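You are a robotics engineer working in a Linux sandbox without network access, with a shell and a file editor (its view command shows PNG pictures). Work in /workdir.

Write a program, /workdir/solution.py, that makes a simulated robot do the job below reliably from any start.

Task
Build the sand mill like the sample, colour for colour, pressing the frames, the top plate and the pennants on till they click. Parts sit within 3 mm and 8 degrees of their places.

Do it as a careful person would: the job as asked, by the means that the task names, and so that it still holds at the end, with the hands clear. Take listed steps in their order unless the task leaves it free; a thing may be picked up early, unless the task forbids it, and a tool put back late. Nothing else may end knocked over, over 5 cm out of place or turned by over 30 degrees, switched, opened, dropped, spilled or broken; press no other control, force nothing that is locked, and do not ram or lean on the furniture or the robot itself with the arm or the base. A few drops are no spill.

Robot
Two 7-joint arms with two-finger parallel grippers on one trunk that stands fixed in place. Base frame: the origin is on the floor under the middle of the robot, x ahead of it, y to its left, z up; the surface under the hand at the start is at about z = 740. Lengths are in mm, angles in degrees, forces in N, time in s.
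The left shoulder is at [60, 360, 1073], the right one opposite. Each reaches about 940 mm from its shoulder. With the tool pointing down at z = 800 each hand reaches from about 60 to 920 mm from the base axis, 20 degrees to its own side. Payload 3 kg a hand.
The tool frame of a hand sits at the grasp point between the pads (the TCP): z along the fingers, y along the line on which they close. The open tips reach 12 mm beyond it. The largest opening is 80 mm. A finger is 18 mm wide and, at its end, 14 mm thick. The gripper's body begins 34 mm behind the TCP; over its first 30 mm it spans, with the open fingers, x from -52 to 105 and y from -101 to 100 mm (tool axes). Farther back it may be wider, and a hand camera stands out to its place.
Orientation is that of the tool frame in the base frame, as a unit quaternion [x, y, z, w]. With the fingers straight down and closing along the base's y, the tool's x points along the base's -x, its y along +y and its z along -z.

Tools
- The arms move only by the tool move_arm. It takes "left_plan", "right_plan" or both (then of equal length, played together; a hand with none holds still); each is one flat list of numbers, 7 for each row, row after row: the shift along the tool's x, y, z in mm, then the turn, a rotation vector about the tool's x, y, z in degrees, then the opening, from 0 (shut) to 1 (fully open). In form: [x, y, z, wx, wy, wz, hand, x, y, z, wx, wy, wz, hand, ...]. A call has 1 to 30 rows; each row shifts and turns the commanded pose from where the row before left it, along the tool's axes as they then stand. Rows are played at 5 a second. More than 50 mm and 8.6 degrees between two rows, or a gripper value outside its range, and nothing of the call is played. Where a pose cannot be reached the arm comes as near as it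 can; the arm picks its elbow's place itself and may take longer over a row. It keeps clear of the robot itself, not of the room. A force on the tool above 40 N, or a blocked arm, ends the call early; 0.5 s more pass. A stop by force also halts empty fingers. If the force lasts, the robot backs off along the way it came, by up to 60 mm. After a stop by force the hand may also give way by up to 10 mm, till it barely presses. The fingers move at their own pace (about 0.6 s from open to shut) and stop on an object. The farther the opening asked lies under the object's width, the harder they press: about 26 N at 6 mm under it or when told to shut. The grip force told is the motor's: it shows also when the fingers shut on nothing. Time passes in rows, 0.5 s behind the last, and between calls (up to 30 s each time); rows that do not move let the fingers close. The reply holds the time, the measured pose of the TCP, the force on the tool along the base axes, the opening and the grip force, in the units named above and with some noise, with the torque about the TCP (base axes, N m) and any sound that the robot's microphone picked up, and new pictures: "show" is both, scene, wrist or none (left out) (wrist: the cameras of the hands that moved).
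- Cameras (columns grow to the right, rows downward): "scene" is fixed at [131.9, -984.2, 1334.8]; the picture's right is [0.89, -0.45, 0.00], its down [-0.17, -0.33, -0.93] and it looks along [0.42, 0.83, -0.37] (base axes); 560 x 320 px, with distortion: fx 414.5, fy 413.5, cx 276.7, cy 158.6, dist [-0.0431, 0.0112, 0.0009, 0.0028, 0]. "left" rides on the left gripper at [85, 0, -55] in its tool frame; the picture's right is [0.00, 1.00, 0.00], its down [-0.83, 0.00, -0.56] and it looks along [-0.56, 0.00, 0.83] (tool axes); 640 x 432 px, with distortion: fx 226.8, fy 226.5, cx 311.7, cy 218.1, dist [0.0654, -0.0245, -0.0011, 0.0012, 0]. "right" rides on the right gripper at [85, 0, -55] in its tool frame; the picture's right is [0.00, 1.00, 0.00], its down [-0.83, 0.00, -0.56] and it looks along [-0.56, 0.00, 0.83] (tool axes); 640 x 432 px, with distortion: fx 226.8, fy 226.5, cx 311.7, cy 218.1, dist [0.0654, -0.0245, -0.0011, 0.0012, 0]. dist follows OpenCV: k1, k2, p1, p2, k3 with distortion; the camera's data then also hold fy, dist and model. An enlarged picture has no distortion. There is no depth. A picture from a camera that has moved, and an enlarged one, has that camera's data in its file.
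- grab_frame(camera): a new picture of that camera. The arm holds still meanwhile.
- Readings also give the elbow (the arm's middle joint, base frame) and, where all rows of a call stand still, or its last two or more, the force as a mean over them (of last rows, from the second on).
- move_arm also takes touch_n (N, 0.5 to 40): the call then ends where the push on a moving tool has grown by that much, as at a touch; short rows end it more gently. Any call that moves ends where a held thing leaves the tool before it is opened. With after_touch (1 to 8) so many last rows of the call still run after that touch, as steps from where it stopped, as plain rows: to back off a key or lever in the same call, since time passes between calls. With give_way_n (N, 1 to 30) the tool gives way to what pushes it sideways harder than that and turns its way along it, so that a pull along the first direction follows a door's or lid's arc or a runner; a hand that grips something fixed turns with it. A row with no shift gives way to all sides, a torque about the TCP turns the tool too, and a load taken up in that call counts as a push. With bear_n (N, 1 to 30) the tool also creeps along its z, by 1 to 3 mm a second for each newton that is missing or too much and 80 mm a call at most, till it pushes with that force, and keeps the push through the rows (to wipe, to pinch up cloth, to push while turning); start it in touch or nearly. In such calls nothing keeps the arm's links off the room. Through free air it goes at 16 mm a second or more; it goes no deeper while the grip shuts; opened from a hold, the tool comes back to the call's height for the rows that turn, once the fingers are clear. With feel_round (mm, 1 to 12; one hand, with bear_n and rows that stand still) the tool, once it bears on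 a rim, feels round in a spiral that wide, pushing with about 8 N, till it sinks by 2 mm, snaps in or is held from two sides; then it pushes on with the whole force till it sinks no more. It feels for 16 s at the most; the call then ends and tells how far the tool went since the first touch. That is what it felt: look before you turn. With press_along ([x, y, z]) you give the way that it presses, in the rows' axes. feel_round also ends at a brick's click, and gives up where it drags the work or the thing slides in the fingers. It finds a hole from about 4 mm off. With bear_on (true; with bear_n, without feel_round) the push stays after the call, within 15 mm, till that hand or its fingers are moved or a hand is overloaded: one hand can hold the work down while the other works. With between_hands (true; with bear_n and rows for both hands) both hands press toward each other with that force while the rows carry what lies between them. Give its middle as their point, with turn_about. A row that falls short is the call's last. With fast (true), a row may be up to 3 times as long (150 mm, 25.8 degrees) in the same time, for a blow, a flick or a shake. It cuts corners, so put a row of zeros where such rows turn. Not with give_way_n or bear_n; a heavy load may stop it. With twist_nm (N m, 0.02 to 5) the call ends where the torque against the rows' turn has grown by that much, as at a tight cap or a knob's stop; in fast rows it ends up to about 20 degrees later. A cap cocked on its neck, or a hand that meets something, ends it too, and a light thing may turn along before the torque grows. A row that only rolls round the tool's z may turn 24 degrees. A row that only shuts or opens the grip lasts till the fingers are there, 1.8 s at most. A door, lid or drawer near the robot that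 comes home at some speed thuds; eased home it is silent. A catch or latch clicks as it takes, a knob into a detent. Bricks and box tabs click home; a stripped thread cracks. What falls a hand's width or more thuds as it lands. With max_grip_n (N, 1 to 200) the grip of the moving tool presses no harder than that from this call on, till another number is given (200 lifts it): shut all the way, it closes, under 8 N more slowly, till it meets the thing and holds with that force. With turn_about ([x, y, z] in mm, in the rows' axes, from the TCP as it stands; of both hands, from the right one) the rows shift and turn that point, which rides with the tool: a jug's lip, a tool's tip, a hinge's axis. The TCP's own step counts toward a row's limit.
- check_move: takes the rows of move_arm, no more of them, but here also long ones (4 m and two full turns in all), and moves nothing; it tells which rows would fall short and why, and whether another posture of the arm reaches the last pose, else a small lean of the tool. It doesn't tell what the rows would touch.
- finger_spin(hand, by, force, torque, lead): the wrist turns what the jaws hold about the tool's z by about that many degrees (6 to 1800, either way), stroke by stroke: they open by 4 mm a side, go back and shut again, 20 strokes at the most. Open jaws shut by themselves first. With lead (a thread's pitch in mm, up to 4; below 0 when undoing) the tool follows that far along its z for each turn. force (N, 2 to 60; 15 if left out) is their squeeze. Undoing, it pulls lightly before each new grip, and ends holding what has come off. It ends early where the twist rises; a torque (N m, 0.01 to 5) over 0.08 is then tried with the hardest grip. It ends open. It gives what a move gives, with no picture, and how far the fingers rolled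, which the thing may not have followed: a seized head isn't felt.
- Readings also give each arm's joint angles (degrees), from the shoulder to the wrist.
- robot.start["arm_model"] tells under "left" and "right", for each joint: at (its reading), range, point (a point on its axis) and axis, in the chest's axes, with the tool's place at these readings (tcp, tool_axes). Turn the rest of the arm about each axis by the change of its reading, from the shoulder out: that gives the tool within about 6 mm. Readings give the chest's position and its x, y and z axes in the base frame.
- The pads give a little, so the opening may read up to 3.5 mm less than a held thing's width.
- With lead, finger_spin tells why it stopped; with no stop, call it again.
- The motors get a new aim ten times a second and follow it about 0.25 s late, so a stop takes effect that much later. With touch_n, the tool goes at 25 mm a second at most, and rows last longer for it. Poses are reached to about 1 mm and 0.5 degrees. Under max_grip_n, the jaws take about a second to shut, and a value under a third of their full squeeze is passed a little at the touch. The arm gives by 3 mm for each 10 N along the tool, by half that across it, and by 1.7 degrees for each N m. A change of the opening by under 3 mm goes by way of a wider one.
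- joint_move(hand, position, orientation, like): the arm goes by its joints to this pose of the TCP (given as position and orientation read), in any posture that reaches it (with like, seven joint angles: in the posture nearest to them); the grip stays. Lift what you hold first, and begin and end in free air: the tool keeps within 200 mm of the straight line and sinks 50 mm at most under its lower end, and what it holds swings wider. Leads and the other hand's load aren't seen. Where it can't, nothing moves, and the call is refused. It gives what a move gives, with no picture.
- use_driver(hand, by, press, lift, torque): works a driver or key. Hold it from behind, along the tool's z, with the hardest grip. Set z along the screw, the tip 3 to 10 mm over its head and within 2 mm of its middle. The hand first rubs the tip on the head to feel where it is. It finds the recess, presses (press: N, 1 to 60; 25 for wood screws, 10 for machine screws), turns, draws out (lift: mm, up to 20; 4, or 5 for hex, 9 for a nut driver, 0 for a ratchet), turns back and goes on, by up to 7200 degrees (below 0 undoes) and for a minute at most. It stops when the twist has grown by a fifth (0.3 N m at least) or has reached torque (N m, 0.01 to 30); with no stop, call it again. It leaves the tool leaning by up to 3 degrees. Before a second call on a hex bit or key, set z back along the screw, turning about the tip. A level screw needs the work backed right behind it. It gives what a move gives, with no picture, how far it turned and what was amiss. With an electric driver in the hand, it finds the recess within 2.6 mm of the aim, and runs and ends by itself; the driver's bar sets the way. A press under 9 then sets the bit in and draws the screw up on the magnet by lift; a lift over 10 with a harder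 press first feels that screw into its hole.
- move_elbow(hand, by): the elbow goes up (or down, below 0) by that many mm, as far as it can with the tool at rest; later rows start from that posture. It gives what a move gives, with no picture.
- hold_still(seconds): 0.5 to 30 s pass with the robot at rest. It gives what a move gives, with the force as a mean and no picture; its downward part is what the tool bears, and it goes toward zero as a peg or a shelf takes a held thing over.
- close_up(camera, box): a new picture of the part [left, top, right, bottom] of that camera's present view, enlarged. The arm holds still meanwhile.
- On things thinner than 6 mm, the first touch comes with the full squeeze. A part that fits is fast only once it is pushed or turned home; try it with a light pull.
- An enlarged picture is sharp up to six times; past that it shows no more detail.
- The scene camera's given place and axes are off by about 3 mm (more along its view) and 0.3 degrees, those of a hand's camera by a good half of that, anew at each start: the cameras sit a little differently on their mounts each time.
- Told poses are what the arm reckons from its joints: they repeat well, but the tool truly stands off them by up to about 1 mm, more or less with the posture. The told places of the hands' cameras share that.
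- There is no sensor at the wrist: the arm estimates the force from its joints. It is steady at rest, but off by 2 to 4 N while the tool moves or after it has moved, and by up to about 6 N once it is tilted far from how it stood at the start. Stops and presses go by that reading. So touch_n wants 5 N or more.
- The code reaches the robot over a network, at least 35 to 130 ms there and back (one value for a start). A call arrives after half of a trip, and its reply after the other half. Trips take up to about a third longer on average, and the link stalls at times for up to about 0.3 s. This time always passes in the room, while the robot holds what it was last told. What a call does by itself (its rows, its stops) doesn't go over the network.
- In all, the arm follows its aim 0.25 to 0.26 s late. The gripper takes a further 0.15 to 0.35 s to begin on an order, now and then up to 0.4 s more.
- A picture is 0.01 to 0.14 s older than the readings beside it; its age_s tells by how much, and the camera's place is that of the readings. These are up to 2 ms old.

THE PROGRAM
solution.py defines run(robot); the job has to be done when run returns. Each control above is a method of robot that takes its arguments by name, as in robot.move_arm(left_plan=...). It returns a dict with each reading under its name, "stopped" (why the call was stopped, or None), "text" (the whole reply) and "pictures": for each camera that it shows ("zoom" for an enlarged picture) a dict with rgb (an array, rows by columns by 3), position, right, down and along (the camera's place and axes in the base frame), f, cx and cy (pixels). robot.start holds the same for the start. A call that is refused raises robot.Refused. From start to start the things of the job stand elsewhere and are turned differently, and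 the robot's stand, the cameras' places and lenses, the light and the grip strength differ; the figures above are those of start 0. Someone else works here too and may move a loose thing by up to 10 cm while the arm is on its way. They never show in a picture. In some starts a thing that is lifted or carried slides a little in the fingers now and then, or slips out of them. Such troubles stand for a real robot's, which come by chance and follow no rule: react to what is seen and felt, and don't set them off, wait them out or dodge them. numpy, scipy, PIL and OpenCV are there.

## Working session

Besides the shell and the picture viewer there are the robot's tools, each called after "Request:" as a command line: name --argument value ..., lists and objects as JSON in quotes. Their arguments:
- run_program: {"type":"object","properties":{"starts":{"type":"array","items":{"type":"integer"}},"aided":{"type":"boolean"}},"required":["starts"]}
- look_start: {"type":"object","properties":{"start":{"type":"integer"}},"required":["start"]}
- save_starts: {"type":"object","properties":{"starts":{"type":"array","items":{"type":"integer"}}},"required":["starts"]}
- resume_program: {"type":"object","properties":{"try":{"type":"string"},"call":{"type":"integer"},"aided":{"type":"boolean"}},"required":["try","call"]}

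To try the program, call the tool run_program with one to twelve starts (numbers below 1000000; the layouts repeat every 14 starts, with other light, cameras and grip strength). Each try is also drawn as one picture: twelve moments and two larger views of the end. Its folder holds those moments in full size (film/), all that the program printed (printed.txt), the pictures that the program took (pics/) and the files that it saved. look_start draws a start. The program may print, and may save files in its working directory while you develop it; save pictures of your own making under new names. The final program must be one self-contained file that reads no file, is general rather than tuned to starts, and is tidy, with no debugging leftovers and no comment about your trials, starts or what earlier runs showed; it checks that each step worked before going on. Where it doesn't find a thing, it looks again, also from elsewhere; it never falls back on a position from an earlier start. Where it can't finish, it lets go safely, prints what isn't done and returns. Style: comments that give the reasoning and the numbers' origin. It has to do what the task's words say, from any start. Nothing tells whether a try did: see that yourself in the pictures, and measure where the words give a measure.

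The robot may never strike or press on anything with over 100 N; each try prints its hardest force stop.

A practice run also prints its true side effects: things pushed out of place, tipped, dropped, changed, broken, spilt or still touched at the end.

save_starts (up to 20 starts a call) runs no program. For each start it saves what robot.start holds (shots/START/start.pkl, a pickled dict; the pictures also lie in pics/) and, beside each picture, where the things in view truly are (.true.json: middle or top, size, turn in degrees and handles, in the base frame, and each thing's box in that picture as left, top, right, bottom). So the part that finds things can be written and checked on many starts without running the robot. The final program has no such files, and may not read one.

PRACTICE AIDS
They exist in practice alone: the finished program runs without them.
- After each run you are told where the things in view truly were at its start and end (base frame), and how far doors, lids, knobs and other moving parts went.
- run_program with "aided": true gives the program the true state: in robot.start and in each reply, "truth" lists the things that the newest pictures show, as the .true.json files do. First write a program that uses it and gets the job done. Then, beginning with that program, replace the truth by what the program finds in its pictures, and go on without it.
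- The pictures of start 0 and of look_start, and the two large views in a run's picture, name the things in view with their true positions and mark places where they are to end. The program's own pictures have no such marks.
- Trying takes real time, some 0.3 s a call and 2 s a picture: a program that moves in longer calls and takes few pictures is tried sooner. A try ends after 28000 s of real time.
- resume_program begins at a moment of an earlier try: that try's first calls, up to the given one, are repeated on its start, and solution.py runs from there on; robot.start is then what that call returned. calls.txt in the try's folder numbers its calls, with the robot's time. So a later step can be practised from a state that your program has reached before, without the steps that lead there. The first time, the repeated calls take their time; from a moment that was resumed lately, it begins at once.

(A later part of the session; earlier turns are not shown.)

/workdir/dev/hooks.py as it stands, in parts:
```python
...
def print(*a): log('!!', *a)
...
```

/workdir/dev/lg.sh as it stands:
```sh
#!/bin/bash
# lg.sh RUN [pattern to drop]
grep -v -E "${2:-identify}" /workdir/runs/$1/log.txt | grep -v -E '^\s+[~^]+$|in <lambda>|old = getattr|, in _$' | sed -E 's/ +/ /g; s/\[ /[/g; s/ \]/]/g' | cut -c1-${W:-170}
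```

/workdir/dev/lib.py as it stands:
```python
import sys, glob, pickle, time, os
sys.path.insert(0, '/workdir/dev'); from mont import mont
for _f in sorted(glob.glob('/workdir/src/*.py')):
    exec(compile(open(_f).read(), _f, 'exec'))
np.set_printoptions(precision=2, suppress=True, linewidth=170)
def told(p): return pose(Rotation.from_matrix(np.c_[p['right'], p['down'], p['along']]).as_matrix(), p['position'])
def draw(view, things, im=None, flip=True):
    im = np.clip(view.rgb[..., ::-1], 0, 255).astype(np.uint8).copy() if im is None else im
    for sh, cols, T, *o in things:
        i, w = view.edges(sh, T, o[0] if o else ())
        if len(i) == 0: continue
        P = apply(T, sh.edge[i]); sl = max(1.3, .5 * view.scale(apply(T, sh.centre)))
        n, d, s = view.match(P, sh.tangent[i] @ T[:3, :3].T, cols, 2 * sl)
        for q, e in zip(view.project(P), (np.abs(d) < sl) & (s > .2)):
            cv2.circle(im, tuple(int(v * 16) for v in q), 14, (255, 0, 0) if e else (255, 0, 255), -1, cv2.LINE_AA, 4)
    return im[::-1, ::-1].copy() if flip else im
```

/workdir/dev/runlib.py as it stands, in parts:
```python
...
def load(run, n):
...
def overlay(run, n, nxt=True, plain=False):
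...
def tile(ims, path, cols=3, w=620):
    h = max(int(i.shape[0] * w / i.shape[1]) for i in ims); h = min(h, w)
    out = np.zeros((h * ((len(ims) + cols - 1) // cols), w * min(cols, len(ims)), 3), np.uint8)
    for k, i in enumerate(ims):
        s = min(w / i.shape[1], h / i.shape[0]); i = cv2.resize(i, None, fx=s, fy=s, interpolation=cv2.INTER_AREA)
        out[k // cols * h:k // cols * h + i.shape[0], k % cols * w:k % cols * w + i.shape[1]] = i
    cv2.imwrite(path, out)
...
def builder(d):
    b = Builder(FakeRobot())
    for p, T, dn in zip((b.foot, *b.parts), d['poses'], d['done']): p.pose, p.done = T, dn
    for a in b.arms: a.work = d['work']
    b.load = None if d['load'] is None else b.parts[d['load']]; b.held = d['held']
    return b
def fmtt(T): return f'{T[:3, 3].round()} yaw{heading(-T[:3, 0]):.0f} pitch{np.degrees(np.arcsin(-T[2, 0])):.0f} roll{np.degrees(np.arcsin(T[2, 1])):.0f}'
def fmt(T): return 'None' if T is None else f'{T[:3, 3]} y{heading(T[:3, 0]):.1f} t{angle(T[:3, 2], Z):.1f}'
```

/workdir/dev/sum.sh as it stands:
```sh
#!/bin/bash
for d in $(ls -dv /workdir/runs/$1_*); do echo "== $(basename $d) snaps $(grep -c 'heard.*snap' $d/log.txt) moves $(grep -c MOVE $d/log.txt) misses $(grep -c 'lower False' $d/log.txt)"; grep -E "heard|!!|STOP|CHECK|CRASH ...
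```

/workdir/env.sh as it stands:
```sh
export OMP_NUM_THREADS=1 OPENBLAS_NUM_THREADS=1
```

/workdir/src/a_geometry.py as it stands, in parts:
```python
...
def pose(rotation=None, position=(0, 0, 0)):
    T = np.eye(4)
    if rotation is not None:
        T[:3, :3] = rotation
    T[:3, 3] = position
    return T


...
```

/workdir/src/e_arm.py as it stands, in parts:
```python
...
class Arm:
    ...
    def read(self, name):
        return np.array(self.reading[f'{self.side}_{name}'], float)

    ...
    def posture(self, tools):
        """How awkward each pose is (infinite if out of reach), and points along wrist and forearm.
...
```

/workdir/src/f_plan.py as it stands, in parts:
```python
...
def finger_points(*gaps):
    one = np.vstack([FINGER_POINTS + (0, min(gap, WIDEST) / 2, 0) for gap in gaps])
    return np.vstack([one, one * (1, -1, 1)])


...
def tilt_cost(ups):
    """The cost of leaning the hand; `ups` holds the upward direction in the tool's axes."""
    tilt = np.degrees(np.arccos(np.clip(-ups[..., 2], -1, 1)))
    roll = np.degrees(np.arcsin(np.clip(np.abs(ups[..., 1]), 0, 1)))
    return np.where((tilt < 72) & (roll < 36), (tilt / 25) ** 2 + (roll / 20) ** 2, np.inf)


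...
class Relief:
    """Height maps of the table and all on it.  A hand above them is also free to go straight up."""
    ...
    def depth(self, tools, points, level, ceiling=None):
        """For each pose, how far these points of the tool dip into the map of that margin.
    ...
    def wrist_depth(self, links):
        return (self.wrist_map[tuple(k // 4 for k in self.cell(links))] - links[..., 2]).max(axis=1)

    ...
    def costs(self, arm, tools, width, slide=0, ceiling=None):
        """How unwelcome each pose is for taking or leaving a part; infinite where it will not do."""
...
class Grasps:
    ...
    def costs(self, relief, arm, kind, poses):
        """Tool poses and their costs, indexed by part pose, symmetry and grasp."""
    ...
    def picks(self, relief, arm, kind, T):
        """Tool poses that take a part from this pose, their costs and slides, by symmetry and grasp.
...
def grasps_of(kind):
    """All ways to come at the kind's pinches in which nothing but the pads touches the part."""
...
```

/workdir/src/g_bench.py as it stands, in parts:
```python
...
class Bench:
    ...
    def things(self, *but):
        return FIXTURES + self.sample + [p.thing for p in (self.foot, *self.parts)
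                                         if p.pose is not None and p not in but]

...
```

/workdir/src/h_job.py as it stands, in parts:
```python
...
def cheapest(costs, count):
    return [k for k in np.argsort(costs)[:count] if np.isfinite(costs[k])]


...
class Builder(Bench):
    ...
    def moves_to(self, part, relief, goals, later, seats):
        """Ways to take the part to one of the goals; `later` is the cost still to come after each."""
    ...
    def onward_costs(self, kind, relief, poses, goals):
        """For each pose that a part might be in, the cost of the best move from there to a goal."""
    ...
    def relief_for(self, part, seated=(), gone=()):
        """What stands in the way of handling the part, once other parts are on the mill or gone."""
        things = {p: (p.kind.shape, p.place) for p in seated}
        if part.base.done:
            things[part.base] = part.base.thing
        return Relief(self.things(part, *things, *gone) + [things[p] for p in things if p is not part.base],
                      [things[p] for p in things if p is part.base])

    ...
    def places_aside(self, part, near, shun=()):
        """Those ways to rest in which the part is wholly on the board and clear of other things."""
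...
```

Request:
run_program --starts '[43,48,51,53,55,44,45,46]' --aided true

```text
start 43: the program ran to its end; ended at 618 s after 534 calls; force stops 0; side effects: none; picture: runs/031_start43/film.png
truly, at the start (base frame, mm): white catch pan middle [580.0, -147.0, 757.0], turned -99.0 degrees; purple pail middle [648.0, -171.0, 766.0], turned 89.0 degrees; yellow mill wheel middle [717.0, 108.0, 770.0], turned -90.0 degrees; pink mill wheel middle [601.0, 127.0, 770.0], turned 113.0 degrees; orange mill wheel middle [717.0, 8.0, 770.0], turned -90.0 degrees; yellow hopper middle [654.0, -354.0, 772.0], turned -88.0 degrees; green sieve middle [682.0, -257.0, 760.0], turned -90.0 degrees; blue frame middle [843.0, 17.0, 781.0], turned -64.0 degrees; red frame middle [814.0, -153.0, 781.0], turned 103.0 degrees; green frame middle [834.0, 134.0, 781.0], turned -129.0 degrees; white top plate middle [621.0, 16.0, 761.0], turned 31.0 degrees; red pennant middle [589.0, -264.0, 782.0], turned -151.0 degrees; red pennant middle [571.0, -364.0, 770.0], turned 157.0 degrees; teal mill foot middle [715.0, -121.0, 767.0], turned -90.0 degrees; sample mill middle [793.0, -311.0, 878.0], turned -90.0 degrees; paddle wheel axle middle [675.0, -509.0, 770.0], turned -90.0 degrees
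truly, at the end (base frame, mm): white catch pan middle [715.0, -100.0, 767.0], turned -91.0 degrees; purple pail middle [715.0, -163.0, 771.0], turned 93.0 degrees; yellow mill wheel middle [715.0, -99.0, 805.0], turned -89.0 degrees; pink mill wheel middle [715.0, -99.0, 857.0], turned 91.0 degrees; orange mill wheel middle [715.0, -100.0, 909.0], turned 91.0 degrees; yellow hopper middle [715.0, -100.0, 952.0], turned -89.0 degrees; green sieve middle [716.0, -100.0, 974.0], turned -61.0 degrees; blue frame middle [715.0, -100.0, 805.0], turned -90.0 degrees; red frame middle [715.0, -100.0, 857.0], turned 90.0 degrees; green frame middle [715.0, -100.0, 909.0], turned -90.0 degrees; white top plate middle [715.0, -100.0, 941.0], turned 91.0 degrees; red pennant middle [715.0, -150.0, 973.0], turned -90.0 degrees; red pennant middle [714.0, -62.0, 973.0], turned -89.0 degrees

start 48: the program ran to its end; ended at 723 s after 587 calls; force stops 0; side effects: none; picture: runs/031_start48/film.png
truly, at the start (base frame, mm): white catch pan middle [630.0, 5.0, 760.0], turned -2.0 degrees; purple pail middle [594.0, -108.0, 766.0], turned -54.0 degrees; yellow mill wheel middle [717.0, 258.0, 770.0], turned -90.0 degrees; pink mill wheel middle [622.0, 261.0, 770.0], turned 5.0 degrees; orange mill wheel middle [757.0, 160.0, 770.0], turned 60.0 degrees; yellow hopper middle [690.0, -202.0, 773.0], turned -90.0 degrees; green sieve middle [689.0, -114.0, 760.0], turned -170.0 degrees; blue frame middle [839.0, 158.0, 781.0], turned -100.0 degrees; red frame middle [858.0, 44.0, 778.0], turned -66.0 degrees; green frame middle [859.0, 279.0, 778.0], turned 180.0 degrees; white top plate middle [630.0, 115.0, 761.0], turned -90.0 degrees; red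 pennant middle [579.0, 121.0, 770.0], turned 108.0 degrees; red pennant middle [783.0, -38.0, 782.0], turned 126.0 degrees; sample mill middle [793.0, -161.0, 878.0], turned -90.0 degrees; paddle wheel axle middle [675.0, -359.0, 770.0], turned -90.0 degrees; steel weight middle [645.0, -468.0, 757.0], turned -86.0 degrees
truly, at the end (base frame, mm): white catch pan middle [716.0, 49.0, 765.0], turned -90.0 degrees; purple pail middle [716.0, -15.0, 771.0], turned -53.0 degrees; yellow mill wheel middle [715.0, 50.0, 805.0], turned -90.0 degrees; pink mill wheel middle [716.0, 49.0, 857.0], turned 91.0 degrees; orange mill wheel middle [716.0, 51.0, 909.0], turned 90.0 degrees; yellow hopper middle [716.0, 50.0, 952.0], turned -90.0 degrees; green sieve middle [715.0, 50.0, 974.0], turned -124.0 degrees; blue frame middle [715.0, 50.0, 805.0], turned 90.0 degrees; red frame middle [715.0, 50.0, 857.0], turned -90.0 degrees; green frame middle [715.0, 50.0, 909.0], turned 90.0 degrees; white top plate middle [715.0, 50.0, 941.0], turned -90.0 degrees; red pennant middle [715.0, -1.0, 973.0], turned -89.0 degrees; red pennant middle [715.0, 87.0, 973.0], turned -90.0 degrees

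start 51: the program ran to its end; ended at 757 s after 597 calls; force stops 0; side effects: none; picture: runs/031_start51/film.png
truly, at the start (base frame, mm): white catch pan middle [630.0, -145.0, 760.0], turned -2.0 degrees; purple pail middle [595.0, -222.0, 766.0], turned 47.0 degrees; yellow mill wheel middle [717.0, 108.0, 770.0], turned -90.0 degrees; pink mill wheel middle [625.0, 148.0, 770.0], turned 11.0 degrees; orange mill wheel middle [717.0, 8.0, 770.0], turned -90.0 degrees; yellow hopper middle [642.0, -294.0, 772.0], turned 5.0 degrees; green sieve middle [704.0, -267.0, 760.0], turned 36.0 degrees; blue frame middle [843.0, 3.0, 781.0], turned 107.0 degrees; red frame middle [865.0, -143.0, 776.0], turned -88.0 degrees; green frame middle [805.0, 108.0, 781.0], turned -87.0 degrees; white top plate middle [630.0, -35.0, 761.0], turned -90.0 degrees; red pennant middle [782.0, -198.0, 782.0], turned -17.0 degrees; red pennant middle [595.0, -377.0, 782.0], turned 152.0 degrees; sample mill middle [793.0, -311.0, 878.0], turned -90.0 degrees; paddle wheel axle middle [675.0, -509.0, 770.0], turned -90.0 degrees; teal mill foot middle [715.0, -121.0, 767.0], turned -90.0 degrees
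truly, at the end (base frame, mm): white catch pan middle [715.0, -101.0, 765.0], turned 90.0 degrees; purple pail middle [716.0, -164.0, 771.0], turned 48.0 degrees; yellow mill wheel middle [716.0, -99.0, 805.0], turned -90.0 degrees; pink mill wheel middle [716.0, -100.0, 857.0], turned -90.0 degrees; orange mill wheel middle [716.0, -100.0, 909.0], turned -89.0 degrees; yellow hopper middle [715.0, -100.0, 952.0], turned 5.0 degrees; green sieve middle [715.0, -100.0, 974.0], turned 81.0 degrees; blue frame middle [715.0, -100.0, 805.0], turned 90.0 degrees; red frame middle [715.0, -100.0, 857.0], turned -90.0 degrees; green frame middle [715.0, -100.0, 909.0], turned -89.0 degrees; white top plate middle [715.0, -100.0, 941.0], turned -90.0 degrees; red pennant middle [716.0, -151.0, 973.0], turned -90.0 degrees; red pennant middle [715.0, -63.0, 973.0], turned -90.0 degrees

start 53: the program ran to its end; ended at 370 s after 278 calls; force stops 0; side effects: none; picture: runs/031_start53/film.png
truly, at the start (base frame, mm): white catch pan middle [605.0, -88.0, 760.0], turned -25.0 degrees; purple pail middle [575.0, -192.0, 754.0], turned -13.0 degrees; yellow mill wheel middle [773.0, 208.0, 770.0], turned -74.0 degrees; pink mill wheel middle [609.0, 209.0, 770.0], turned -140.0 degrees; orange mill wheel middle [717.0, 108.0, 770.0], turned -90.0 degrees; yellow hopper middle [690.0, -252.0, 773.0], turned -90.0 degrees; green sieve middle [682.0, -157.0, 760.0], turned -90.0 degrees; blue frame middle [805.0, 105.0, 781.0], turned -93.0 degrees; red frame middle [854.0, 13.0, 780.0], turned 158.0 degrees; green frame middle [868.0, 195.0, 779.0], turned 100.0 degrees; white top plate middle [601.0, 83.0, 761.0], turned -122.0 degrees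; red pennant middle [620.0, -192.0, 782.0], turned -90.0 degrees; red pennant middle [601.0, -262.0, 782.0], turned 57.0 degrees; sample mill middle [793.0, -211.0, 878.0], turned -90.0 degrees; teal mill foot middle [715.0, -21.0, 767.0], turned -90.0 degrees; mill work board middle [717.0, -20.0, 751.0], turned -90.0 degrees
truly, at the end (base frame, mm): white catch pan middle [716.0, 1.0, 765.0], turned -91.0 degrees; purple pail middle [715.0, -63.0, 771.0], turned -75.0 degrees; yellow mill wheel middle [716.0, 1.0, 805.0], turned -90.0 degrees; pink mill wheel middle [609.0, 209.0, 770.0], turned -140.0 degrees; orange mill wheel middle [717.0, 108.0, 770.0], turned -90.0 degrees; yellow hopper middle [690.0, -252.0, 773.0], turned -90.0 degrees; green sieve middle [682.0, -157.0, 760.0], turned -90.0 degrees; blue frame middle [715.0, 1.0, 805.0], turned -90.0 degrees; red frame middle [781.0, -44.0, 789.0], turned 177.0 degrees; green frame middle [868.0, 195.0, 779.0], turned 100.0 degrees; white top plate middle [601.0, 83.0, 761.0], turned -122.0 degrees; red pennant middle [620.0, -192.0, 782.0], turned -90.0 degrees; red pennant middle [601.0, -262.0, 782.0], turned 57.0 degrees

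start 55: the program ran to its end; ended at 822 s after 638 calls; force stops 0; side effects: none; picture: runs/031_start55/film.png
truly, at the start (base frame, mm): white catch pan middle [673.0, -35.0, 760.0], turned -56.0 degrees; purple pail middle [654.0, -138.0, 766.0], turned 36.0 degrees; yellow mill wheel middle [767.0, 208.0, 770.0], turned -90.0 degrees; pink mill wheel middle [684.0, 185.0, 770.0], turned -90.0 degrees; orange mill wheel middle [787.0, 115.0, 770.0], turned 106.0 degrees; yellow hopper middle [740.0, -252.0, 773.0], turned -90.0 degrees; green sieve middle [761.0, -139.0, 760.0], turned -93.0 degrees; blue frame middle [894.0, 94.0, 781.0], turned -61.0 degrees; red frame middle [876.0, -71.0, 781.0], turned -116.0 degrees; green frame middle [907.0, 181.0, 779.0], turned 3.0 degrees; white top plate middle [680.0, 65.0, 761.0], turned -90.0 degrees; red pennant middle [614.0, -230.0, 770.0], turned 138.0 degrees; red pennant middle [654.0, -298.0, 782.0], turned -172.0 degrees; sample mill middle [843.0, -211.0, 878.0], turned -90.0 degrees; paddle wheel axle middle [725.0, -409.0, 770.0], turned -90.0 degrees; steel weight middle [695.0, -518.0, 757.0], turned -86.0 degrees
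truly, at the end (base frame, mm): white catch pan middle [765.0, 1.0, 765.0], turned -90.0 degrees; purple pail middle [766.0, -63.0, 771.0], turned 52.0 degrees; yellow mill wheel middle [766.0, 0.0, 805.0], turned -90.0 degrees; pink mill wheel middle [766.0, 0.0, 857.0], turned -90.0 degrees; orange mill wheel middle [766.0, 1.0, 909.0], turned 90.0 degrees; yellow hopper middle [766.0, 1.0, 952.0], turned -89.0 degrees; green sieve middle [767.0, 1.0, 974.0], turned -78.0 degrees; blue frame middle [766.0, 1.0, 805.0], turned -90.0 degrees; red frame middle [766.0, 1.0, 857.0], turned -90.0 degrees; green frame middle [766.0, 1.0, 909.0], turned -90.0 degrees; white top plate middle [766.0, 1.0, 941.0], turned -90.0 degrees; red pennant middle [766.0, 38.0, 973.0], turned -89.0 degrees; red pennant middle [766.0, -50.0, 973.0], turned -87.0 degrees

start 44: the program ran to its end; ended at 733 s after 611 calls; force stops 0; side effects: none; picture: runs/031_start44/film.png
truly, at the start (base frame, mm): white catch pan middle [598.0, -43.0, 760.0], turned 38.0 degrees; purple pail middle [566.0, -142.0, 754.0], turned 21.0 degrees; yellow mill wheel middle [717.0, 208.0, 770.0], turned -90.0 degrees; pink mill wheel middle [634.0, 185.0, 770.0], turned -90.0 degrees; orange mill wheel middle [717.0, 108.0, 770.0], turned -90.0 degrees; yellow hopper middle [690.0, -252.0, 773.0], turned -90.0 degrees; green sieve middle [682.0, -157.0, 760.0], turned -90.0 degrees; blue frame middle [844.0, 108.0, 781.0], turned -150.0 degrees; red frame middle [812.0, 0.0, 781.0], turned -90.0 degrees; green frame middle [790.0, 221.0, 781.0], turned -30.0 degrees; white top plate middle [630.0, 65.0, 761.0], turned -90.0 degrees; red pennant middle [834.0, -83.0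, 782.0], turned -16.0 degrees; red pennant middle [620.0, -255.0, 782.0], turned -90.0 degrees; sample mill middle [793.0, -211.0, 878.0], turned -90.0 degrees; paddle wheel axle middle [675.0, -409.0, 770.0], turned -90.0 degrees; teal mill foot middle [715.0, -21.0, 767.0], turned -90.0 degrees
truly, at the end (base frame, mm): white catch pan middle [716.0, 0.0, 765.0], turned 90.0 degrees; purple pail middle [716.0, -65.0, 771.0], turned 21.0 degrees; yellow mill wheel middle [715.0, -2.0, 805.0], turned -90.0 degrees; pink mill wheel middle [715.0, 0.0, 857.0], turned -90.0 degrees; orange mill wheel middle [715.0, 1.0, 909.0], turned -90.0 degrees; yellow hopper middle [716.0, 0.0, 952.0], turned -90.0 degrees; green sieve middle [716.0, 1.0, 974.0], turned -60.0 degrees; blue frame middle [716.0, 0.0, 805.0], turned 90.0 degrees; red frame middle [716.0, 0.0, 857.0], turned -90.0 degrees; green frame middle [716.0, 0.0, 909.0], turned -90.0 degrees; white top plate middle [716.0, 0.0, 941.0], turned -90.0 degrees; red pennant middle [715.0, -51.0, 973.0], turned -90.0 degrees; red pennant middle [716.0, 37.0, 973.0], turned -90.0 degrees

start 45: the program ran to its end; ended at 780 s after 630 calls; force stops 0; side effects: none; picture: runs/031_start45/film.png
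truly, at the start (base frame, mm): white catch pan middle [585.0, -133.0, 759.0], turned -122.0 degrees; purple pail middle [571.0, 66.0, 754.0], turned -19.0 degrees; yellow mill wheel middle [717.0, 208.0, 770.0], turned -90.0 degrees; pink mill wheel middle [617.0, 243.0, 770.0], turned -45.0 degrees; orange mill wheel middle [717.0, 108.0, 770.0], turned -90.0 degrees; yellow hopper middle [690.0, -252.0, 773.0], turned -90.0 degrees; green sieve middle [701.0, -126.0, 760.0], turned 0.0 degrees; blue frame middle [834.0, 115.0, 781.0], turned -145.0 degrees; red frame middle [861.0, -10.0, 777.0], turned 82.0 degrees; green frame middle [837.0, 226.0, 781.0], turned -75.0 degrees; white top plate middle [630.0, 65.0, 761.0], turned -90.0 degrees; red pennant middle [796.0, -106.0, 782.0], turned 62.0 degrees; red pennant middle [607.0, -249.0, 782.0], turned 9.0 degrees; sample mill middle [793.0, -211.0, 878.0], turned -90.0 degrees; teal mill foot middle [715.0, -21.0, 767.0], turned -90.0 degrees; paddle wheel axle middle [675.0, -409.0, 770.0], turned -90.0 degrees
truly, at the end (base frame, mm): white catch pan middle [715.0, 0.0, 765.0], turned -90.0 degrees; purple pail middle [716.0, -64.0, 771.0], turned 25.0 degrees; yellow mill wheel middle [716.0, 0.0, 805.0], turned -90.0 degrees; pink mill wheel middle [716.0, -1.0, 857.0], turned -90.0 degrees; orange mill wheel middle [716.0, 0.0, 909.0], turned -90.0 degrees; yellow hopper middle [716.0, -1.0, 952.0], turned -90.0 degrees; green sieve middle [717.0, -1.0, 974.0], turned 90.0 degrees; blue frame middle [716.0, 0.0, 805.0], turned 90.0 degrees; red frame middle [716.0, 0.0, 857.0], turned 90.0 degrees; green frame middle [716.0, 0.0, 909.0], turned -90.0 degrees; white top plate middle [716.0,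 0.0, 941.0], turned -90.0 degrees; red pennant middle [715.0, -51.0, 973.0], turned -91.0 degrees; red pennant middle [716.0, 37.0, 973.0], turned -90.0 degrees

start 46: the program ran to its end; ended at 743 s after 612 calls; force stops 0; side effects: none; picture: runs/031_start46/film.png
truly, at the start (base frame, mm): white catch pan middle [600.0, -166.0, 760.0], turned -45.0 degrees; purple pail middle [502.0, -117.0, 754.0], turned -54.0 degrees; yellow mill wheel middle [502.0, 88.0, 770.0], turned -45.0 degrees; pink mill wheel middle [374.0, -9.0, 758.0], turned -56.0 degrees; orange mill wheel middle [572.0, 18.0, 770.0], turned -45.0 degrees; yellow hopper middle [807.0, -256.0, 773.0], turned -45.0 degrees; green sieve middle [745.0, -190.0, 760.0], turned 140.0 degrees; blue frame middle [637.0, 84.0, 776.0], turned 131.0 degrees; red frame middle [774.0, -9.0, 781.0], turned 143.0 degrees; green frame middle [548.0, 167.0, 781.0], turned -72.0 degrees; white top plate middle [541.0, -75.0, 761.0], turned -45.0 degrees; red pennant middle [750.0, -327.0, 782.0], turned 135.0 degrees; red pennant middle [679.0, -220.0, 782.0], turned -39.0 degrees; teal mill foot middle [662.0, -75.0, 767.0], turned -45.0 degrees; sample mill middle [852.0, -155.0, 878.0], turned -45.0 degrees; mill work board middle [663.0, -73.0, 751.0], turned -45.0 degrees
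truly, at the end (base frame, mm): white catch pan middle [648.0, -60.0, 765.0], turned -45.0 degrees; purple pail middle [692.0, -105.0, 771.0], turned -9.0 degrees; yellow mill wheel middle [647.0, -60.0, 805.0], turned -44.0 degrees; pink mill wheel middle [648.0, -60.0, 857.0], turned -44.0 degrees; orange mill wheel middle [648.0, -61.0, 909.0], turned -44.0 degrees; yellow hopper middle [648.0, -60.0, 952.0], turned -45.0 degrees; green sieve middle [648.0, -59.0, 974.0], turned -152.0 degrees; blue frame middle [648.0, -60.0, 805.0], turned -44.0 degrees; red frame middle [648.0, -60.0, 857.0], turned 136.0 degrees; green frame middle [648.0, -60.0, 909.0], turned -44.0 degrees; white top plate middle [648.0, -60.0, 941.0], turned -44.0 degrees; red pennant middle [621.0, -34.0, 973.0], turned -43.0 degrees; red pennant middle [684.0, -96.0, 973.0], turned -45.0 degrees
```

```bash
cd /workdir && . ./env.sh; dev/sum.sh 031 | cut -c1-200; W=200 dev/lg.sh 031_start53 'identify|short at' | tail -32;  W=200 dev/lg.sh 031_start43 'identify|short at' | head -16
```

```text
== 031_start43 snaps 6 moves 14 misses 0
[618s c534 p102] !! The sand mill is built.
== 031_start44 snaps 6 moves 16 misses 2
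[733s c611 p114] !! The sand mill is built.
== 031_start45 snaps 7 moves 15 misses 4
[513s c407 p83] heard pop
[780s c630 p116] !! The sand mill is built.
== 031_start46 snaps 7 moves 15 misses 0
[346s c276 p65] heard pop
[346s c276 p65] STOP right stopped in row 3 (right hand): the force on the tool changed by as much as was asked; the commanded pose now lies on the ro
[346s c276 p65] !! green frame: stopped in row 3 (right hand): the force on the tool changed by as much as was asked; the commanded pose now lies on t
[357s c282 p66] STOP right stopped in row 3 (right hand): the force on the tool changed by as much as was asked; the commanded pose now lies on the ro
[362s c285 p67] STOP right stopped in row 3 (right hand): the force on the tool changed by as much as was asked; the commanded pose now lies on the ro
[367s c288 p68] STOP right stopped in row 3 (right hand): the force on the tool changed by as much as was asked; the commanded pose now lies on the ro
[373s c292 p69] STOP right stopped in row 3 (right hand): the force on the tool changed by as much as was asked; the commanded pose now lies on the ro
[743s c612 p118] !! The sand mill is built.
== 031_start48 snaps 6 moves 16 misses 0
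[169s c129 p46] STOP left stopped in row 7 (left hand): the held thing left the tool; the commanded pose is now the measured one [] [-78. 70. 112.] ya
[169s c129 p46] !! blue frame: stopped in row 7 (left hand): the held thing left the tool; the commanded pose is now the measured one
[723s c587 p117] !! The sand mill is built.
== 031_start51 snaps 6 moves 15 misses 4
[757s c597 p116] !! The sand mill is built.
== 031_start53 snaps 1 moves 5 misses 2
[262s c209 p56] STOP left stopped in row 8 (left hand): the held thing left the tool; the commanded pose is now the measured one [] [-49. 64. 157.] ya
[262s c209 p56] !! red frame: stopped in row 8 (left hand): the held thing left the tool; the commanded pose is now the measured one
[291s c225 p63] !! red frame: no grasp is within reach
[310s c238 p70] !! red frame: no grasp is within reach
[327s c249 p75] !! red frame: no grasp is within reach
[344s c260 p80] !! red frame: no grasp is within reach
[370s c278 p87] !! Not done: the red frame is not in its place; the pink wheel is not in its place; the green frame is not in its place; the orange wh
== 031_start55 snaps 6 moves 16 misses 4
[822s c638 p120] !! The sand mill is built.
[213s c163 p50] measure yellow wheel [-226.2 58.5 17.3] y16.0 t9.1 moved[1.2 1.3 -0.6] s0.70 err[1.3 -1.6 -0.7]
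[220s c169 p51] held d [-0.5 0. 1.1] [-0.2 0. 0.] gap 75.2 s0.67 err[0.8 -0.5 -1.2]
[224s c172 p52] held d [0.2 0. 0.2] [0.1 0. 0.3] gap 75.2 s0.78 err[1.1 -0.6 -1.]
[224s c173 p53] base blue frame [-19.5 1.1 23.4] y-0.4 t0.0 d [0.2 -0.9 0.] s0.89 err[1.2 -0.4 -0.6]
[242s c195 p53] lower True off [0. 0.2 -0.3] F [0.1 -0.3 2.] calls 22
[246s c199 p54] check yellow wheel [-0.5 0.3 0.2] [-0. 0. -0.] s0.91
[246s c200 p54] MOVE red frame seat left cost 8.2 w48 s0 [-44. 112. 32.] yaw72 pitch25 roll-6 -> [-51. 1. 102.] yaw-0 pitch40 roll-0
[251s c202 p55] measure red frame [-31.3 132.3 -1.7] y67.5 t15.7 moved[1.3 -0.1 -0.1] s0.79 err[1.1 -0.4 -1.8]
[259s c208 p56] held d [0.1 0.2 -0.1] [-0.2 -0.2 0.1] gap 47.9 s0.78 err[1.6 -0.1 -0.9]
[262s c209 p56] STOP left stopped in row 8 (left hand): the held thing left the tool; the commanded pose is now the measured one [] [-49. 64. 157.] yaw44 pitch28 roll-7 [-3.4 50.3 33.4 84.2 -7. 30.1 -
[262s c209 p56] !! red frame: stopped in row 8 (left hand): the held thing left the tool; the commanded pose is now the measured one
[282s c219 p60] measure pink wheel [-227.9 -105.3 18.] y-50.6 t50.9 moved[1.1 0.6 -0.] s0.77 err[1. -1.4 0.]
[291s c224 p62] check purple pail [-0.9 -0.3 0.1] [-0.2 0.6 -0.] s0.78
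[291s c225 p63] check yellow wheel [-1.3 -0.4 0.1] [0. 0.1 0.1] s0.87
[291s c225 p63] !! red frame: no grasp is within reach
[302s c230 p65] measure white top plate [-103.1 -114. 0.1] y147.6 t0.0 moved[0.2 -1. 0.] s0.85 err[-0.1 -1.8 0.1]
[304s c233 p67] measure pink wheel [-229. -106.1 18.] y-50.5 t50.6 moved[-1.1 -0.8 -0.] s0.76 err[-0. -2.2 0.]
[310s c237 p69] check purple pail [-1.5 -1. 0.] [0. 0.4 -0.] s0.80
[310s c238 p70] check yellow wheel [-1.5 -0.4 0.3] [0. -0. 0.1] s0.88
[310s c238 p70] !! red frame: no grasp is within reach
[327s c248 p74] check purple pail [-1. -0.7 0.] [-0.1 0.5 -0.] s0.80
[327s c249 p75] check yellow wheel [-0.6 0.1 0.5] [0. 0. 0.] s0.87
[327s c249 p75] !! red frame: no grasp is within reach
[344s c259 p79] check purple pail [-1.1 -1.3 -0.] [0.1 0.4 -0.] s0.79
[344s c260 p80] check yellow wheel [-1.5 -0.3 0.3] [-0. 0.1 -0.1] s0.88
[344s c260 p80] !! red frame: no grasp is within reach
[362s c270 p84] check purple pail [-1.4 -1.4 0.] [0.1 0.4 -0.] s0.81
[362s c271 p85] check yellow wheel [-1. -0.3 0.2] [0. -0.1 0.] s0.87
[363s c273 p86] check purple pail [-0.5 -1.3 0.] [0.1 0.5 0.] s0.82
[363s c274 p87] check yellow wheel [-1. -0.5 0.2] [0. -0. 0.] s0.87
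[370s c278 p87] !! Not done: the red frame is not in its place; the pink wheel is not in its place; the green frame is not in its place; the orange wheel is not in its place; the white top plate is no
[370s c278 p87] END cpu 117
[0s c10 p10] foot [713.9 -120.4 -1.3] y-90.1 t0.6 mounts [-0.5 0.7 -0.2] [-0.2 0.8 0.7]
[14s c17 p13] foot [-1.1 2.9 0.3] y0.0 t0.0 mounts [-0.5 0.7 -0.2] [-0.2 0.8 0.7]
[54s c29 p23] sample blue yellow red pink green orange
[63s c38 p30] MOVE white pan seat right cost 1.4 w50 s0 [26. -140. 15.] yaw168 pitch-6 roll-16 -> [-21. 0. 23.] yaw180 pitch-10 roll0
[74s c42 p31] measure white pan [28.3 -134. -3.5] y170.6 t19.1 moved[1.5 0.5 -0.6] s0.65 err[0.5 0.2 -1.]
[81s c48 p32] held d [-0.8 -0. 1.6] [0.8 -0.1 -0.1] gap 49.4 s0.72 err[0.4 -0. -0.5]
[84s c50 p33] held d [0. -0. 0.] [-0. -0. 0.] gap 49.4 s0.66 err[0.5 0.4 -1.4]
[84s c51 p34] base teal foot [1.6 -0.2 -0.7] y-2.2 t0.0 d [1.6 -0.2 -0.7] s0.54 err[-0.1 1.7 -0.7]
[96s c66 p34] lower True off [-0.3 0.3 3.6] F [-2. -2.1 5.2] calls 15
[99s c70 p35] check white pan [-0.8 -0.1 1.] [-3.3 -4.5 -0.5] s0.75
[99s c71 p35] MOVE purple pail seat right cost 0.1 w32 s0 [51. -70. 27.] yaw161 pitch2 roll-3 -> [46. -2. 30.] yaw165 pitch0 roll-0
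[102s c73 p36] measure purple pail [52.7 -69.3 -0.1] y-3.0 t0.0 moved[2. -1.2 -0.6] s0.71 err[1. -0.5 -0.1]
[108s c79 p37] held d [0.6 0.2 0.8] [-0.1 -0.2 0.] gap 30.9 s0.70 err[0.6 -0.8 -0.9]
[110s c81 p38] held d [0.3 0.3 -0.] [-0.7 0.2 -0.] gap 30.9 s0.72 err[1. -0.7 -0.9]
[110s c82 p39] base teal foot [0.9 -2. -0.8] y-0.2 t0.0 d [-0.7 -1.9 -0.1] s0.71 err[-0.8 -0.2 -0.8]
[120s c93 p39] lower True off [0.1 -0.1 0.9] F [-0.4 -0.7 3.9] calls 11
```

```bash
cd /workdir && . ./env.sh && W=160 dev/lg.sh 031_start53 'short at' | grep "red frame" | tail -9 | head -4; python3 - <<'E'
exec(open('/workdir/dev/runlib.py').read())
ims=[overlay('031_start53',n) for n in (57,58)]+[overlay('031_start43',n) for n in (34,35)]+[overlay('031_start46',n) for n in (64,65)]
tile(ims,'/tmp/show.png')
E
W=200 dev/lg.sh 031_start46 'identify|short at' | grep -A22 "p6[23]\] MOVE" | head -30; grep -h -B3 "lower False" runs/031_start{45,51,55}/log.txt | cut -c1-150 | head -50
```

```text
[251s c202 p55] measure red frame [-31.3 132.3 -1.7] y67.5 t15.7 moved[1.3 -0.1 -0.1] s0.79 err[1.1 -0.4 -1.8]
[262s c209 p56] !! red frame: stopped in row 8 (left hand): the held thing left the tool; the commanded pose is now the measured one
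[270s c215 p57] identify [29. 98. 15.] 35 -> red frame 0.65 [-3.8 68.3 35.3] y87.0 t90.3 err[0.7 -0.7 -1.8] 4.7s
[270s c216 p58] identify [25. 67. 35.] 12 -> red frame 0.69 [-4.5 68.1 35.6] y87.0 t90.1 err[-0. -0.9 -1.4] 4.5s
[112s c82 p39]   held d [-0.   0.3  0. ] [-0.3 -0.1  0. ] gap 30.1 s0.76 err[ 0.9 -0.8  0.1]
[115s c84 p40]   held d [-0.   0.2 -0. ] [-0.5 -0.1 -0. ] gap 30.1 s0.69 err[ 0.9 -0.5 -0.8]
[115s c85 p41]   base teal foot [-0.6 -1.5 -1.6] y1.3 t0.0 d [-0.1 -0.1 -0.3] s0.86 err[-1.3 -0.3 -1.6]
[124s c94 p41]   lower False off [0.2 0.6 4.9] F [-0.9 -0.6  5.9] calls 9
[126s c97 p42]   held d [-0. -0. -0.] [ 0. -0.  0.] gap 30.1 s0.70 err[0.5 0.  0.3]
[126s c98 p43]   base teal foot [-1.2 -0.8 -1.4] y1.1 t0.0 d [-0.7  0.7  0.2] s0.87 err[-1.9  0.4 -1.4]
[132s c104 p43]   lower False off [-0.2 -0.1  7.7] F [1.1 0.  4. ] calls 6
--
[716s c574 p106]   held d [0.  0.1 0.2] [ 0.1 -0.1  1.5] gap 3.1 s0.84 err[ 0.7  1.4 -0.5]
[723s c578 p107]   held d [-0.   0.   0.1] [-0.  -0.1 -0. ] gap 3.1 s0.89 err[ 1.4 -0.9 -0. ]
[723s c579 p108]   base white top plate [-20.6  -2.1 180.7] y0.9 t0.0 d [-0.8 -1.6  0.5] s0.90 err[-0.2 -1.4  0.7]
[730s c585 p108]   lower False off [-0.7 -0.2  7.5] F [2.2 1.3 2.4] calls 6
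[732s c588 p109]   held d [-0. -0.  0.] [ 0. -0.  0.] gap 3.4 s0.85 err[ 1.3 -0.4 -0.2]
[732s c589 p110]   base white top plate [-19.9  -1.3 179.5] y0.9 t0.0 d [ 0.6  0.8 -1.1] s0.95 err[ 0.4 -0.6 -0.5]
[740s c595 p110]   lower False off [-0.2  0.3  8.7] F [ 1.8 -0.1  5.4] calls 6
--
[84s c49 p34]   held d [ 0.3 -0.  -0. ] [-0.1 -0.1 -0.3] gap 49.0 s0.78 err[ 0.6 -0.1 -0.6]
[91s c54 p35]   held d [0.1 0.  0. ] [-0.   0.1 -0. ] gap 49.0 s0.75 err[ 0.3 -0.2 -0.8]
[91s c55 p36]   base teal foot [-0.2 -0.8 -0.5] y-2.4 t0.0 d [-0.2 -0.8 -0.5] s0.55 err[-1.3  1.3 -0.5]
[97s c60 p36]   lower False off [-0.8  0.  19.3] F [-0.5 -2.6  2.9] calls 5
[99s c63 p37]   held d [-0.1  0.  -0.1] [ 0.1 -0.1 -0.1] gap 49.0 s0.71 err[ 0.1  0.4 -0.2]
[99s c64 p38]   base teal foot [-0.1 -1.8 -0.7] y-0.2 t0.0 d [ 0.  -1.1 -0.2] s0.85 err[-1.3  0.2 -0.7]
[105s c69 p38]   lower False off [ 0.5  0.3 19.3] F [-1.1 -1.3  9. ] calls 5
--
[137s c102 p43]   held d [-0.2  0.4  0.6] [-0.9 -0.3  0. ] gap 30.0 s0.72 err[ 1.   0.5 -0.8]
[140s c104 p44]   held d [ 0.1  0.  -0. ] [-0.  0. -0.] gap 30.0 s0.70 err[1.  0.4 0.2]
[140s c105 p45]   base teal foot [-0.4 -2.4 -1.6] y0.1 t0.0 d [-0.5 -0.7  0.1] s0.86 err[-1.6 -0.4 -1.6]
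[149s c114 p45]   lower False off [0.2 0.4 4.5] F [-1.2 -1.2  6. ] calls 9
[151s c117 p46]   held d [-0.  0. -0.] [-0.  -0.1  0. ] gap 30.0 s0.68 err[ 0.6  0.6 -0.4]
[151s c118 p47]   base teal foot [-1.1 -2.2 -1.4] y-0.1 t0.0 d [-0.8  0.2  0.2] s0.85 err[-2.3 -0.1 -1.4]
[158s c124 p47]   lower False off [0.4 0.3 7.5] F [-1.6 -2.5  8.4] calls 6
--
[97s c52 p34]   held d [-0.2  0.1  0.3] [-0.1  0.   0.1] gap 49.2 s0.69 err[ 0.2  0.3 -1.1]
[100s c54 p35]   held d [-0.   0.   0.1] [-0.1 -0.1 -0.1] gap 49.2 s0.70 err[ 0.  -0.3 -0.6]
[100s c55 p36]   base teal foot [ 0.9 -1.9 -2.2] y-0.3 t0.0 d [ 0.9 -1.9 -2.2] s0.71 err[ 0.8 -0.  -2.2]
[105s c60 p36]   lower False off [ 0.4  0.7 21.1] F [0.9 1.2 5.5] calls 5
[107s c63 p37]   held d [-0. -0.  0.] [-0. -0. -0.] gap 49.2 s0.71 err[-0.2  0.4 -0.6]
[107s c64 p38]   base teal foot [ 0.2 -1.7 -1.5] y-0.3 t0.0 d [-0.7  0.2  0.7] s0.79 err[ 0.2  0.2 -1.5]
[113s c69 p38]   lower False off [ 0.5  1.1 20.3] F [ 0.  -1.4  6.3] calls 5
--
[661s c517 p101]   held d [ 0.2 -0.1  0.1] [-0.1  0.1  0. ] gap 3.4 s0.67 err[ 0.8  0.1 -1. ]
[667s c520 p102]   held d [0.2 0.  0.2] [-0.   0.1  0. ] gap 3.4 s0.68 err[ 1.9 -0.   0.2]
[667s c521 p103]   base white top plate [-21.3  -1.1 179.8] y-0.0 t0.0 d [-0.2  0.1  0.4] s0.93 err[-0.3 -0.2 -0.2]
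[674s c527 p103]   lower False off [-0.  -0.1  7.9] F [-1.2 -1.1  1.9] calls 6
[677s c530 p104]   held d [0.  0.  0.1] [ 0. -0. -0.] gap 3.4 s0.68 err[ 1.6 -0.1 -0.4]
[677s c531 p105]   base white top plate [-21.2  -0.9 179.8] y-0.2 t0.0 d [0.1 0.1 0. ] s0.93 err[-0.2 -0.1 -0.2]
[685s c538 p105]   lower False off [0.  0.3 7.9] F [-0.9 -0.7  4.4] calls 7
```

View /tmp/show.png

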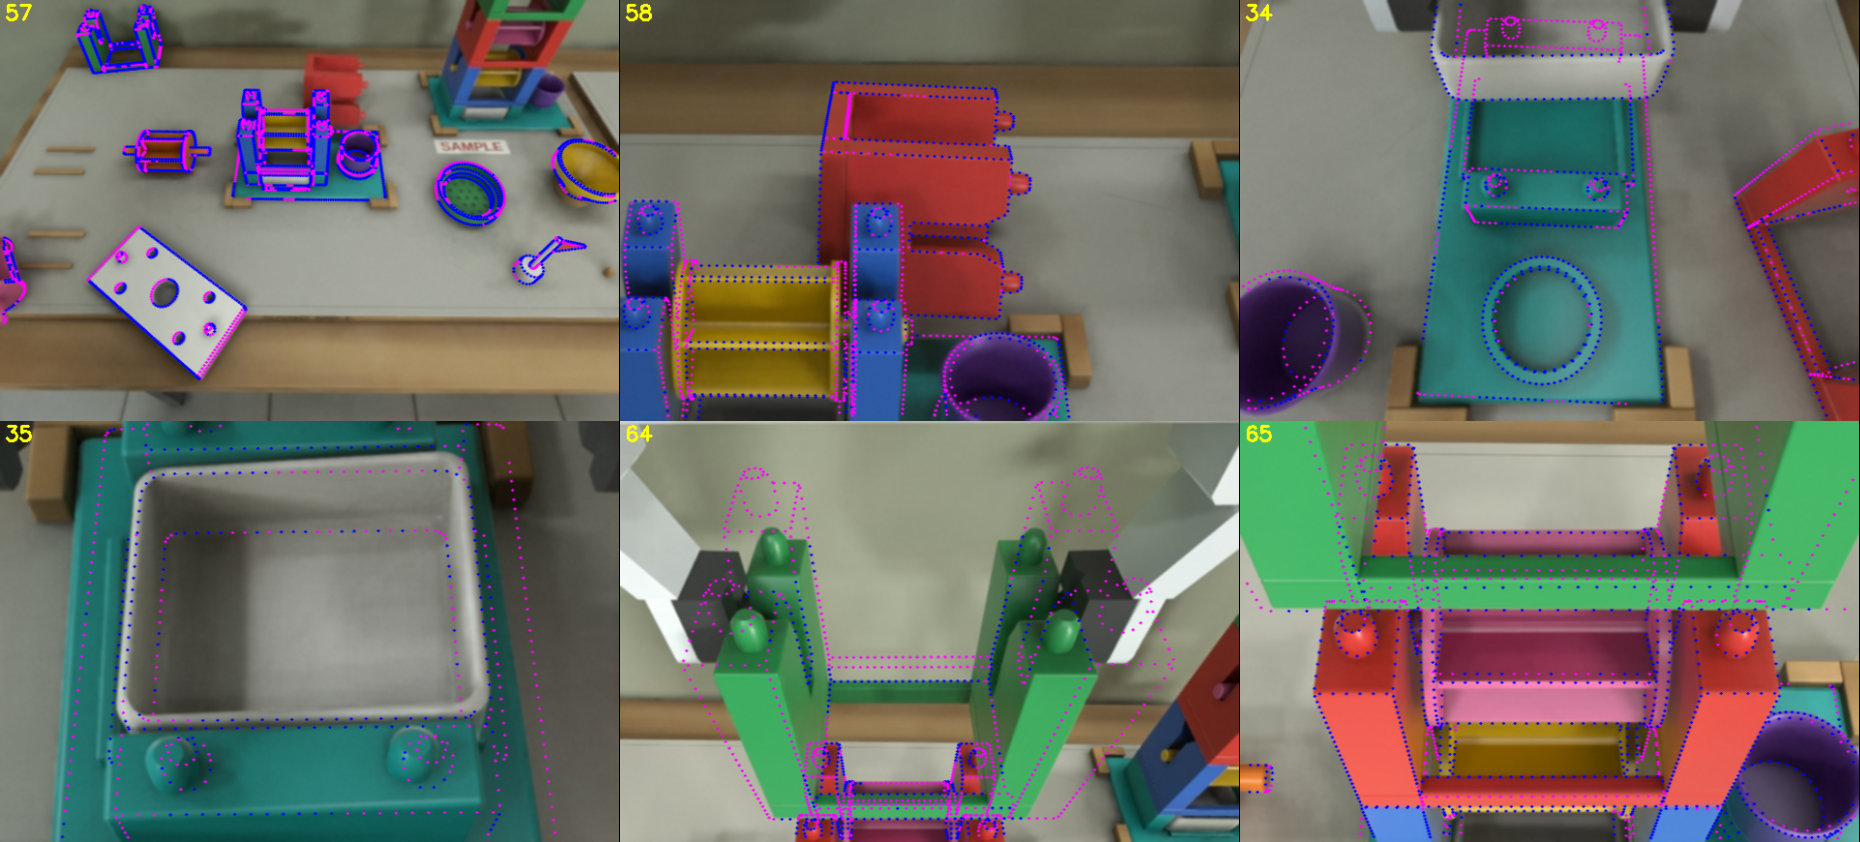

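```bash
cd /workdir && . ./env.sh && W=170 dev/lg.sh 031_start46 'identify|short at' | grep -A20 "MOVE green frame" | head -24; cat dev/tplan.py; grep -c "short at" runs/031_start53/log.txt;  grep "short at" runs/031_start53/log.txt | tail -5 | cut -c1-220
```

```text
[325s c263 p61] MOVE green frame seat right cost 0.4 w70 s0 [-252. 91. 25.] yaw63 pitch0 roll0 -> [-21. 1. 154.] yaw91 pitch-0 roll-0
[331s c265 p62] measure green frame [-252.5 90.8 -0.9] y153.3 t0.0 moved[-0.5 -0.7 1.2] s0.75 err[0.7 -0.2 -0.9]
[338s c271 p63] held d [7.5 -2.6 10.2] [0. -4.7 -0.1] gap 69.8 s0.17 err[-1.7 -10.8 13.9]
[343s c274 p64] held d [0.2 -0.1 0.1] [0. -0. -0.] gap 69.8 s0.14 err[3.6 -10.6 13.4]
[343s c275 p65] base red frame [-20.9 1.3 74.7] y1.1 t0.0 d [0. 0.2 0.] s0.78 err[1.3 -0.5 -1.3]
[346s c276 p65] heard pop
[346s c276 p65] STOP right stopped in row 3 (right hand): the force on the tool changed by as much as was asked; the commanded pose now lies on the row's line, as far alo
[346s c276 p65] !! green frame: stopped in row 3 (right hand): the force on the tool changed by as much as was asked; the commanded pose now lies on the row's line, as fa
[354s c281 p66] held d [-1.1 -0.3 1.2] [-0.6 -1.1 0.] gap 69.8 s0.15 err[8.2 -6.4 12.9]
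[357s c282 p66] STOP right stopped in row 3 (right hand): the force on the tool changed by as much as was asked; the commanded pose now lies on the row's line, as far alo
[359s c284 p67] held d [-0.4 -0.4 0.5] [-0.9 -0.1 -0.5] gap 69.8 s0.13 err[4.7 -9. 13.]
[362s c285 p67] STOP right stopped in row 3 (right hand): the force on the tool changed by as much as was asked; the commanded pose now lies on the row's line, as far alo
[364s c287 p68] held d [-0.2 0.1 0.3] [-0.2 -0.4 -0.2] gap 69.8 s0.15 err[4.5 -9. 12.1]
[367s c288 p68] STOP right stopped in row 3 (right hand): the force on the tool changed by as much as was asked; the commanded pose now lies on the row's line, as far alo
[370s c291 p69] held d [-0. -0.1 -0.] [0.1 0. 0.] gap 69.8 s0.13 err[9.7 -7.4 10.5]
[373s c292 p69] STOP right stopped in row 3 (right hand): the force on the tool changed by as much as was asked; the commanded pose now lies on the row's line, as far alo
[376s c294 p70] held d [-0.3 0.5 0.7] [-1.7 -0. -1.] gap 69.8 s0.13 err[12.6 -1.8 9.9]
[383s c300 p71] measure green frame [-194.3 82.5 -1.1] y58.7 t0.0 moved[-6.5 1.5 -14.3] s0.76 err[0.9 -0.3 -1.1]
[394s c309 p75] check purple pail [1.3 -0.6 -0.5] [-0.9 0.9 0.] s0.78
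[394s c310 p76] check pink wheel [1. -0.6 0.5] [0. 0.2 0.3] s0.88
[412s c319 p76] heard snap
--
[420s c329 p76] MOVE green frame seat left cost 0.6 w70 s0 [-194. 82. 36.] yaw-31 pitch-10 roll0 -> [-21. 1. 164.] yaw-89 pitch-10 roll-0
[428s c333 p77] measure green frame [-194.4 82.3 -0.4] y58.7 t0.0 moved[-0.1 -0.2 0.7] s0.57 err[0.7 -0.5 -0.4]
exec(open('/workdir/dev/sim.py').read())
for run in sys.argv[1:]:
    b = Sim(layout(run) if '_' in run else truth_layout(int(run))); print(run); t = time.process_time()
    for p in b.parts:
        if p.base.done: b.finish(p)
    print(' => missing', [str(p) for p in b.parts if not p.done], 'moves', len(b.moves), 'sec', b.rows // 5, 'cpu %.0f' % (time.process_time() - t), flush=True)
0
```

```bash
cd /workdir && . ./env.sh && cat > /tmp/t.py <<'E'
exec(open('/workdir/dev/runlib.py').read())
np.set_printoptions(precision=1, suppress=True)
v,d=load('031_start53',63); b=builder(d); p=b.parts[4]; print(p,fmt(p.pose))
relief=Relief(b.things(p)); g=grasps_of(p.kind)
for arm in b.arms:
    t,c,s=g.picks(relief,arm,p.kind,p.pose); c=c+g.dislikes
    for k in cheapest(c.ravel(),6): print(arm.side,c.ravel()[k].round(1),fmtt(t.reshape(-1,4,4)[k]),s.ravel()[k],g.widths[k%len(g.widths)])
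print(b.onward_costs(p.kind,b.relief_for(p),[p.place],[p.place]))
for goals,later in b.places_aside(p,p.pose[:3,3]):
    m=b.moves_to(p,relief,goals,later,False); print(len(goals),later.min(),len(m),min([x.cost for x in m],default=None))
E
python3 /tmp/t.py
```

```text
red frame [-4.5 68.1 35.6] y87.0 t90.1
[0.4]
14 5.217429470024961 0 None
67 20 0 None
148 13.96269823797528 0 None
70 18.586712396704446 0 None
70 17.920110731590523 0 None
68 20.587258461529395 0 None
65 25.587258461529395 0 None
```

```bash
cd /workdir && . ./env.sh && cat > /tmp/t.py <<'E'
exec(open('/workdir/dev/runlib.py').read())
np.set_printoptions(precision=1, suppress=True)
v,d=load('031_start53',63); b=builder(d); p=b.parts[4]; print(p,p.pose)
relief=Relief(b.things(p)); g=grasps_of(p.kind)
for arm in b.arms:
    t,c=g.costs(relief,arm,p.kind,[p.pose]); t=t.reshape(-1,4,4); w=np.tile(g.widths,2)
    for k in np.flatnonzero(tilt_cost(t[:,2])<0.1):
        T=t[k]; s,l=arm.posture(T[None])
        print(arm.side,w[k],fmtt(T),'post',s,'wrist',relief.wrist_depth(l[:,:-2]),relief.wrist_depth(l),'fing',relief.depth(T[None],finger_points(w[k]+7),0),'body',relief.depth(T[None],arm.body,0))
E
python3 /tmp/t.py
```

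```text
red frame [[ 0.   0.   1.  -4.5]
 [ 0.9  0.4 -0.1 68.1]
 [-0.4  0.9 -0.  35.6]
 [ 0.   0.   0.   1. ]]
```

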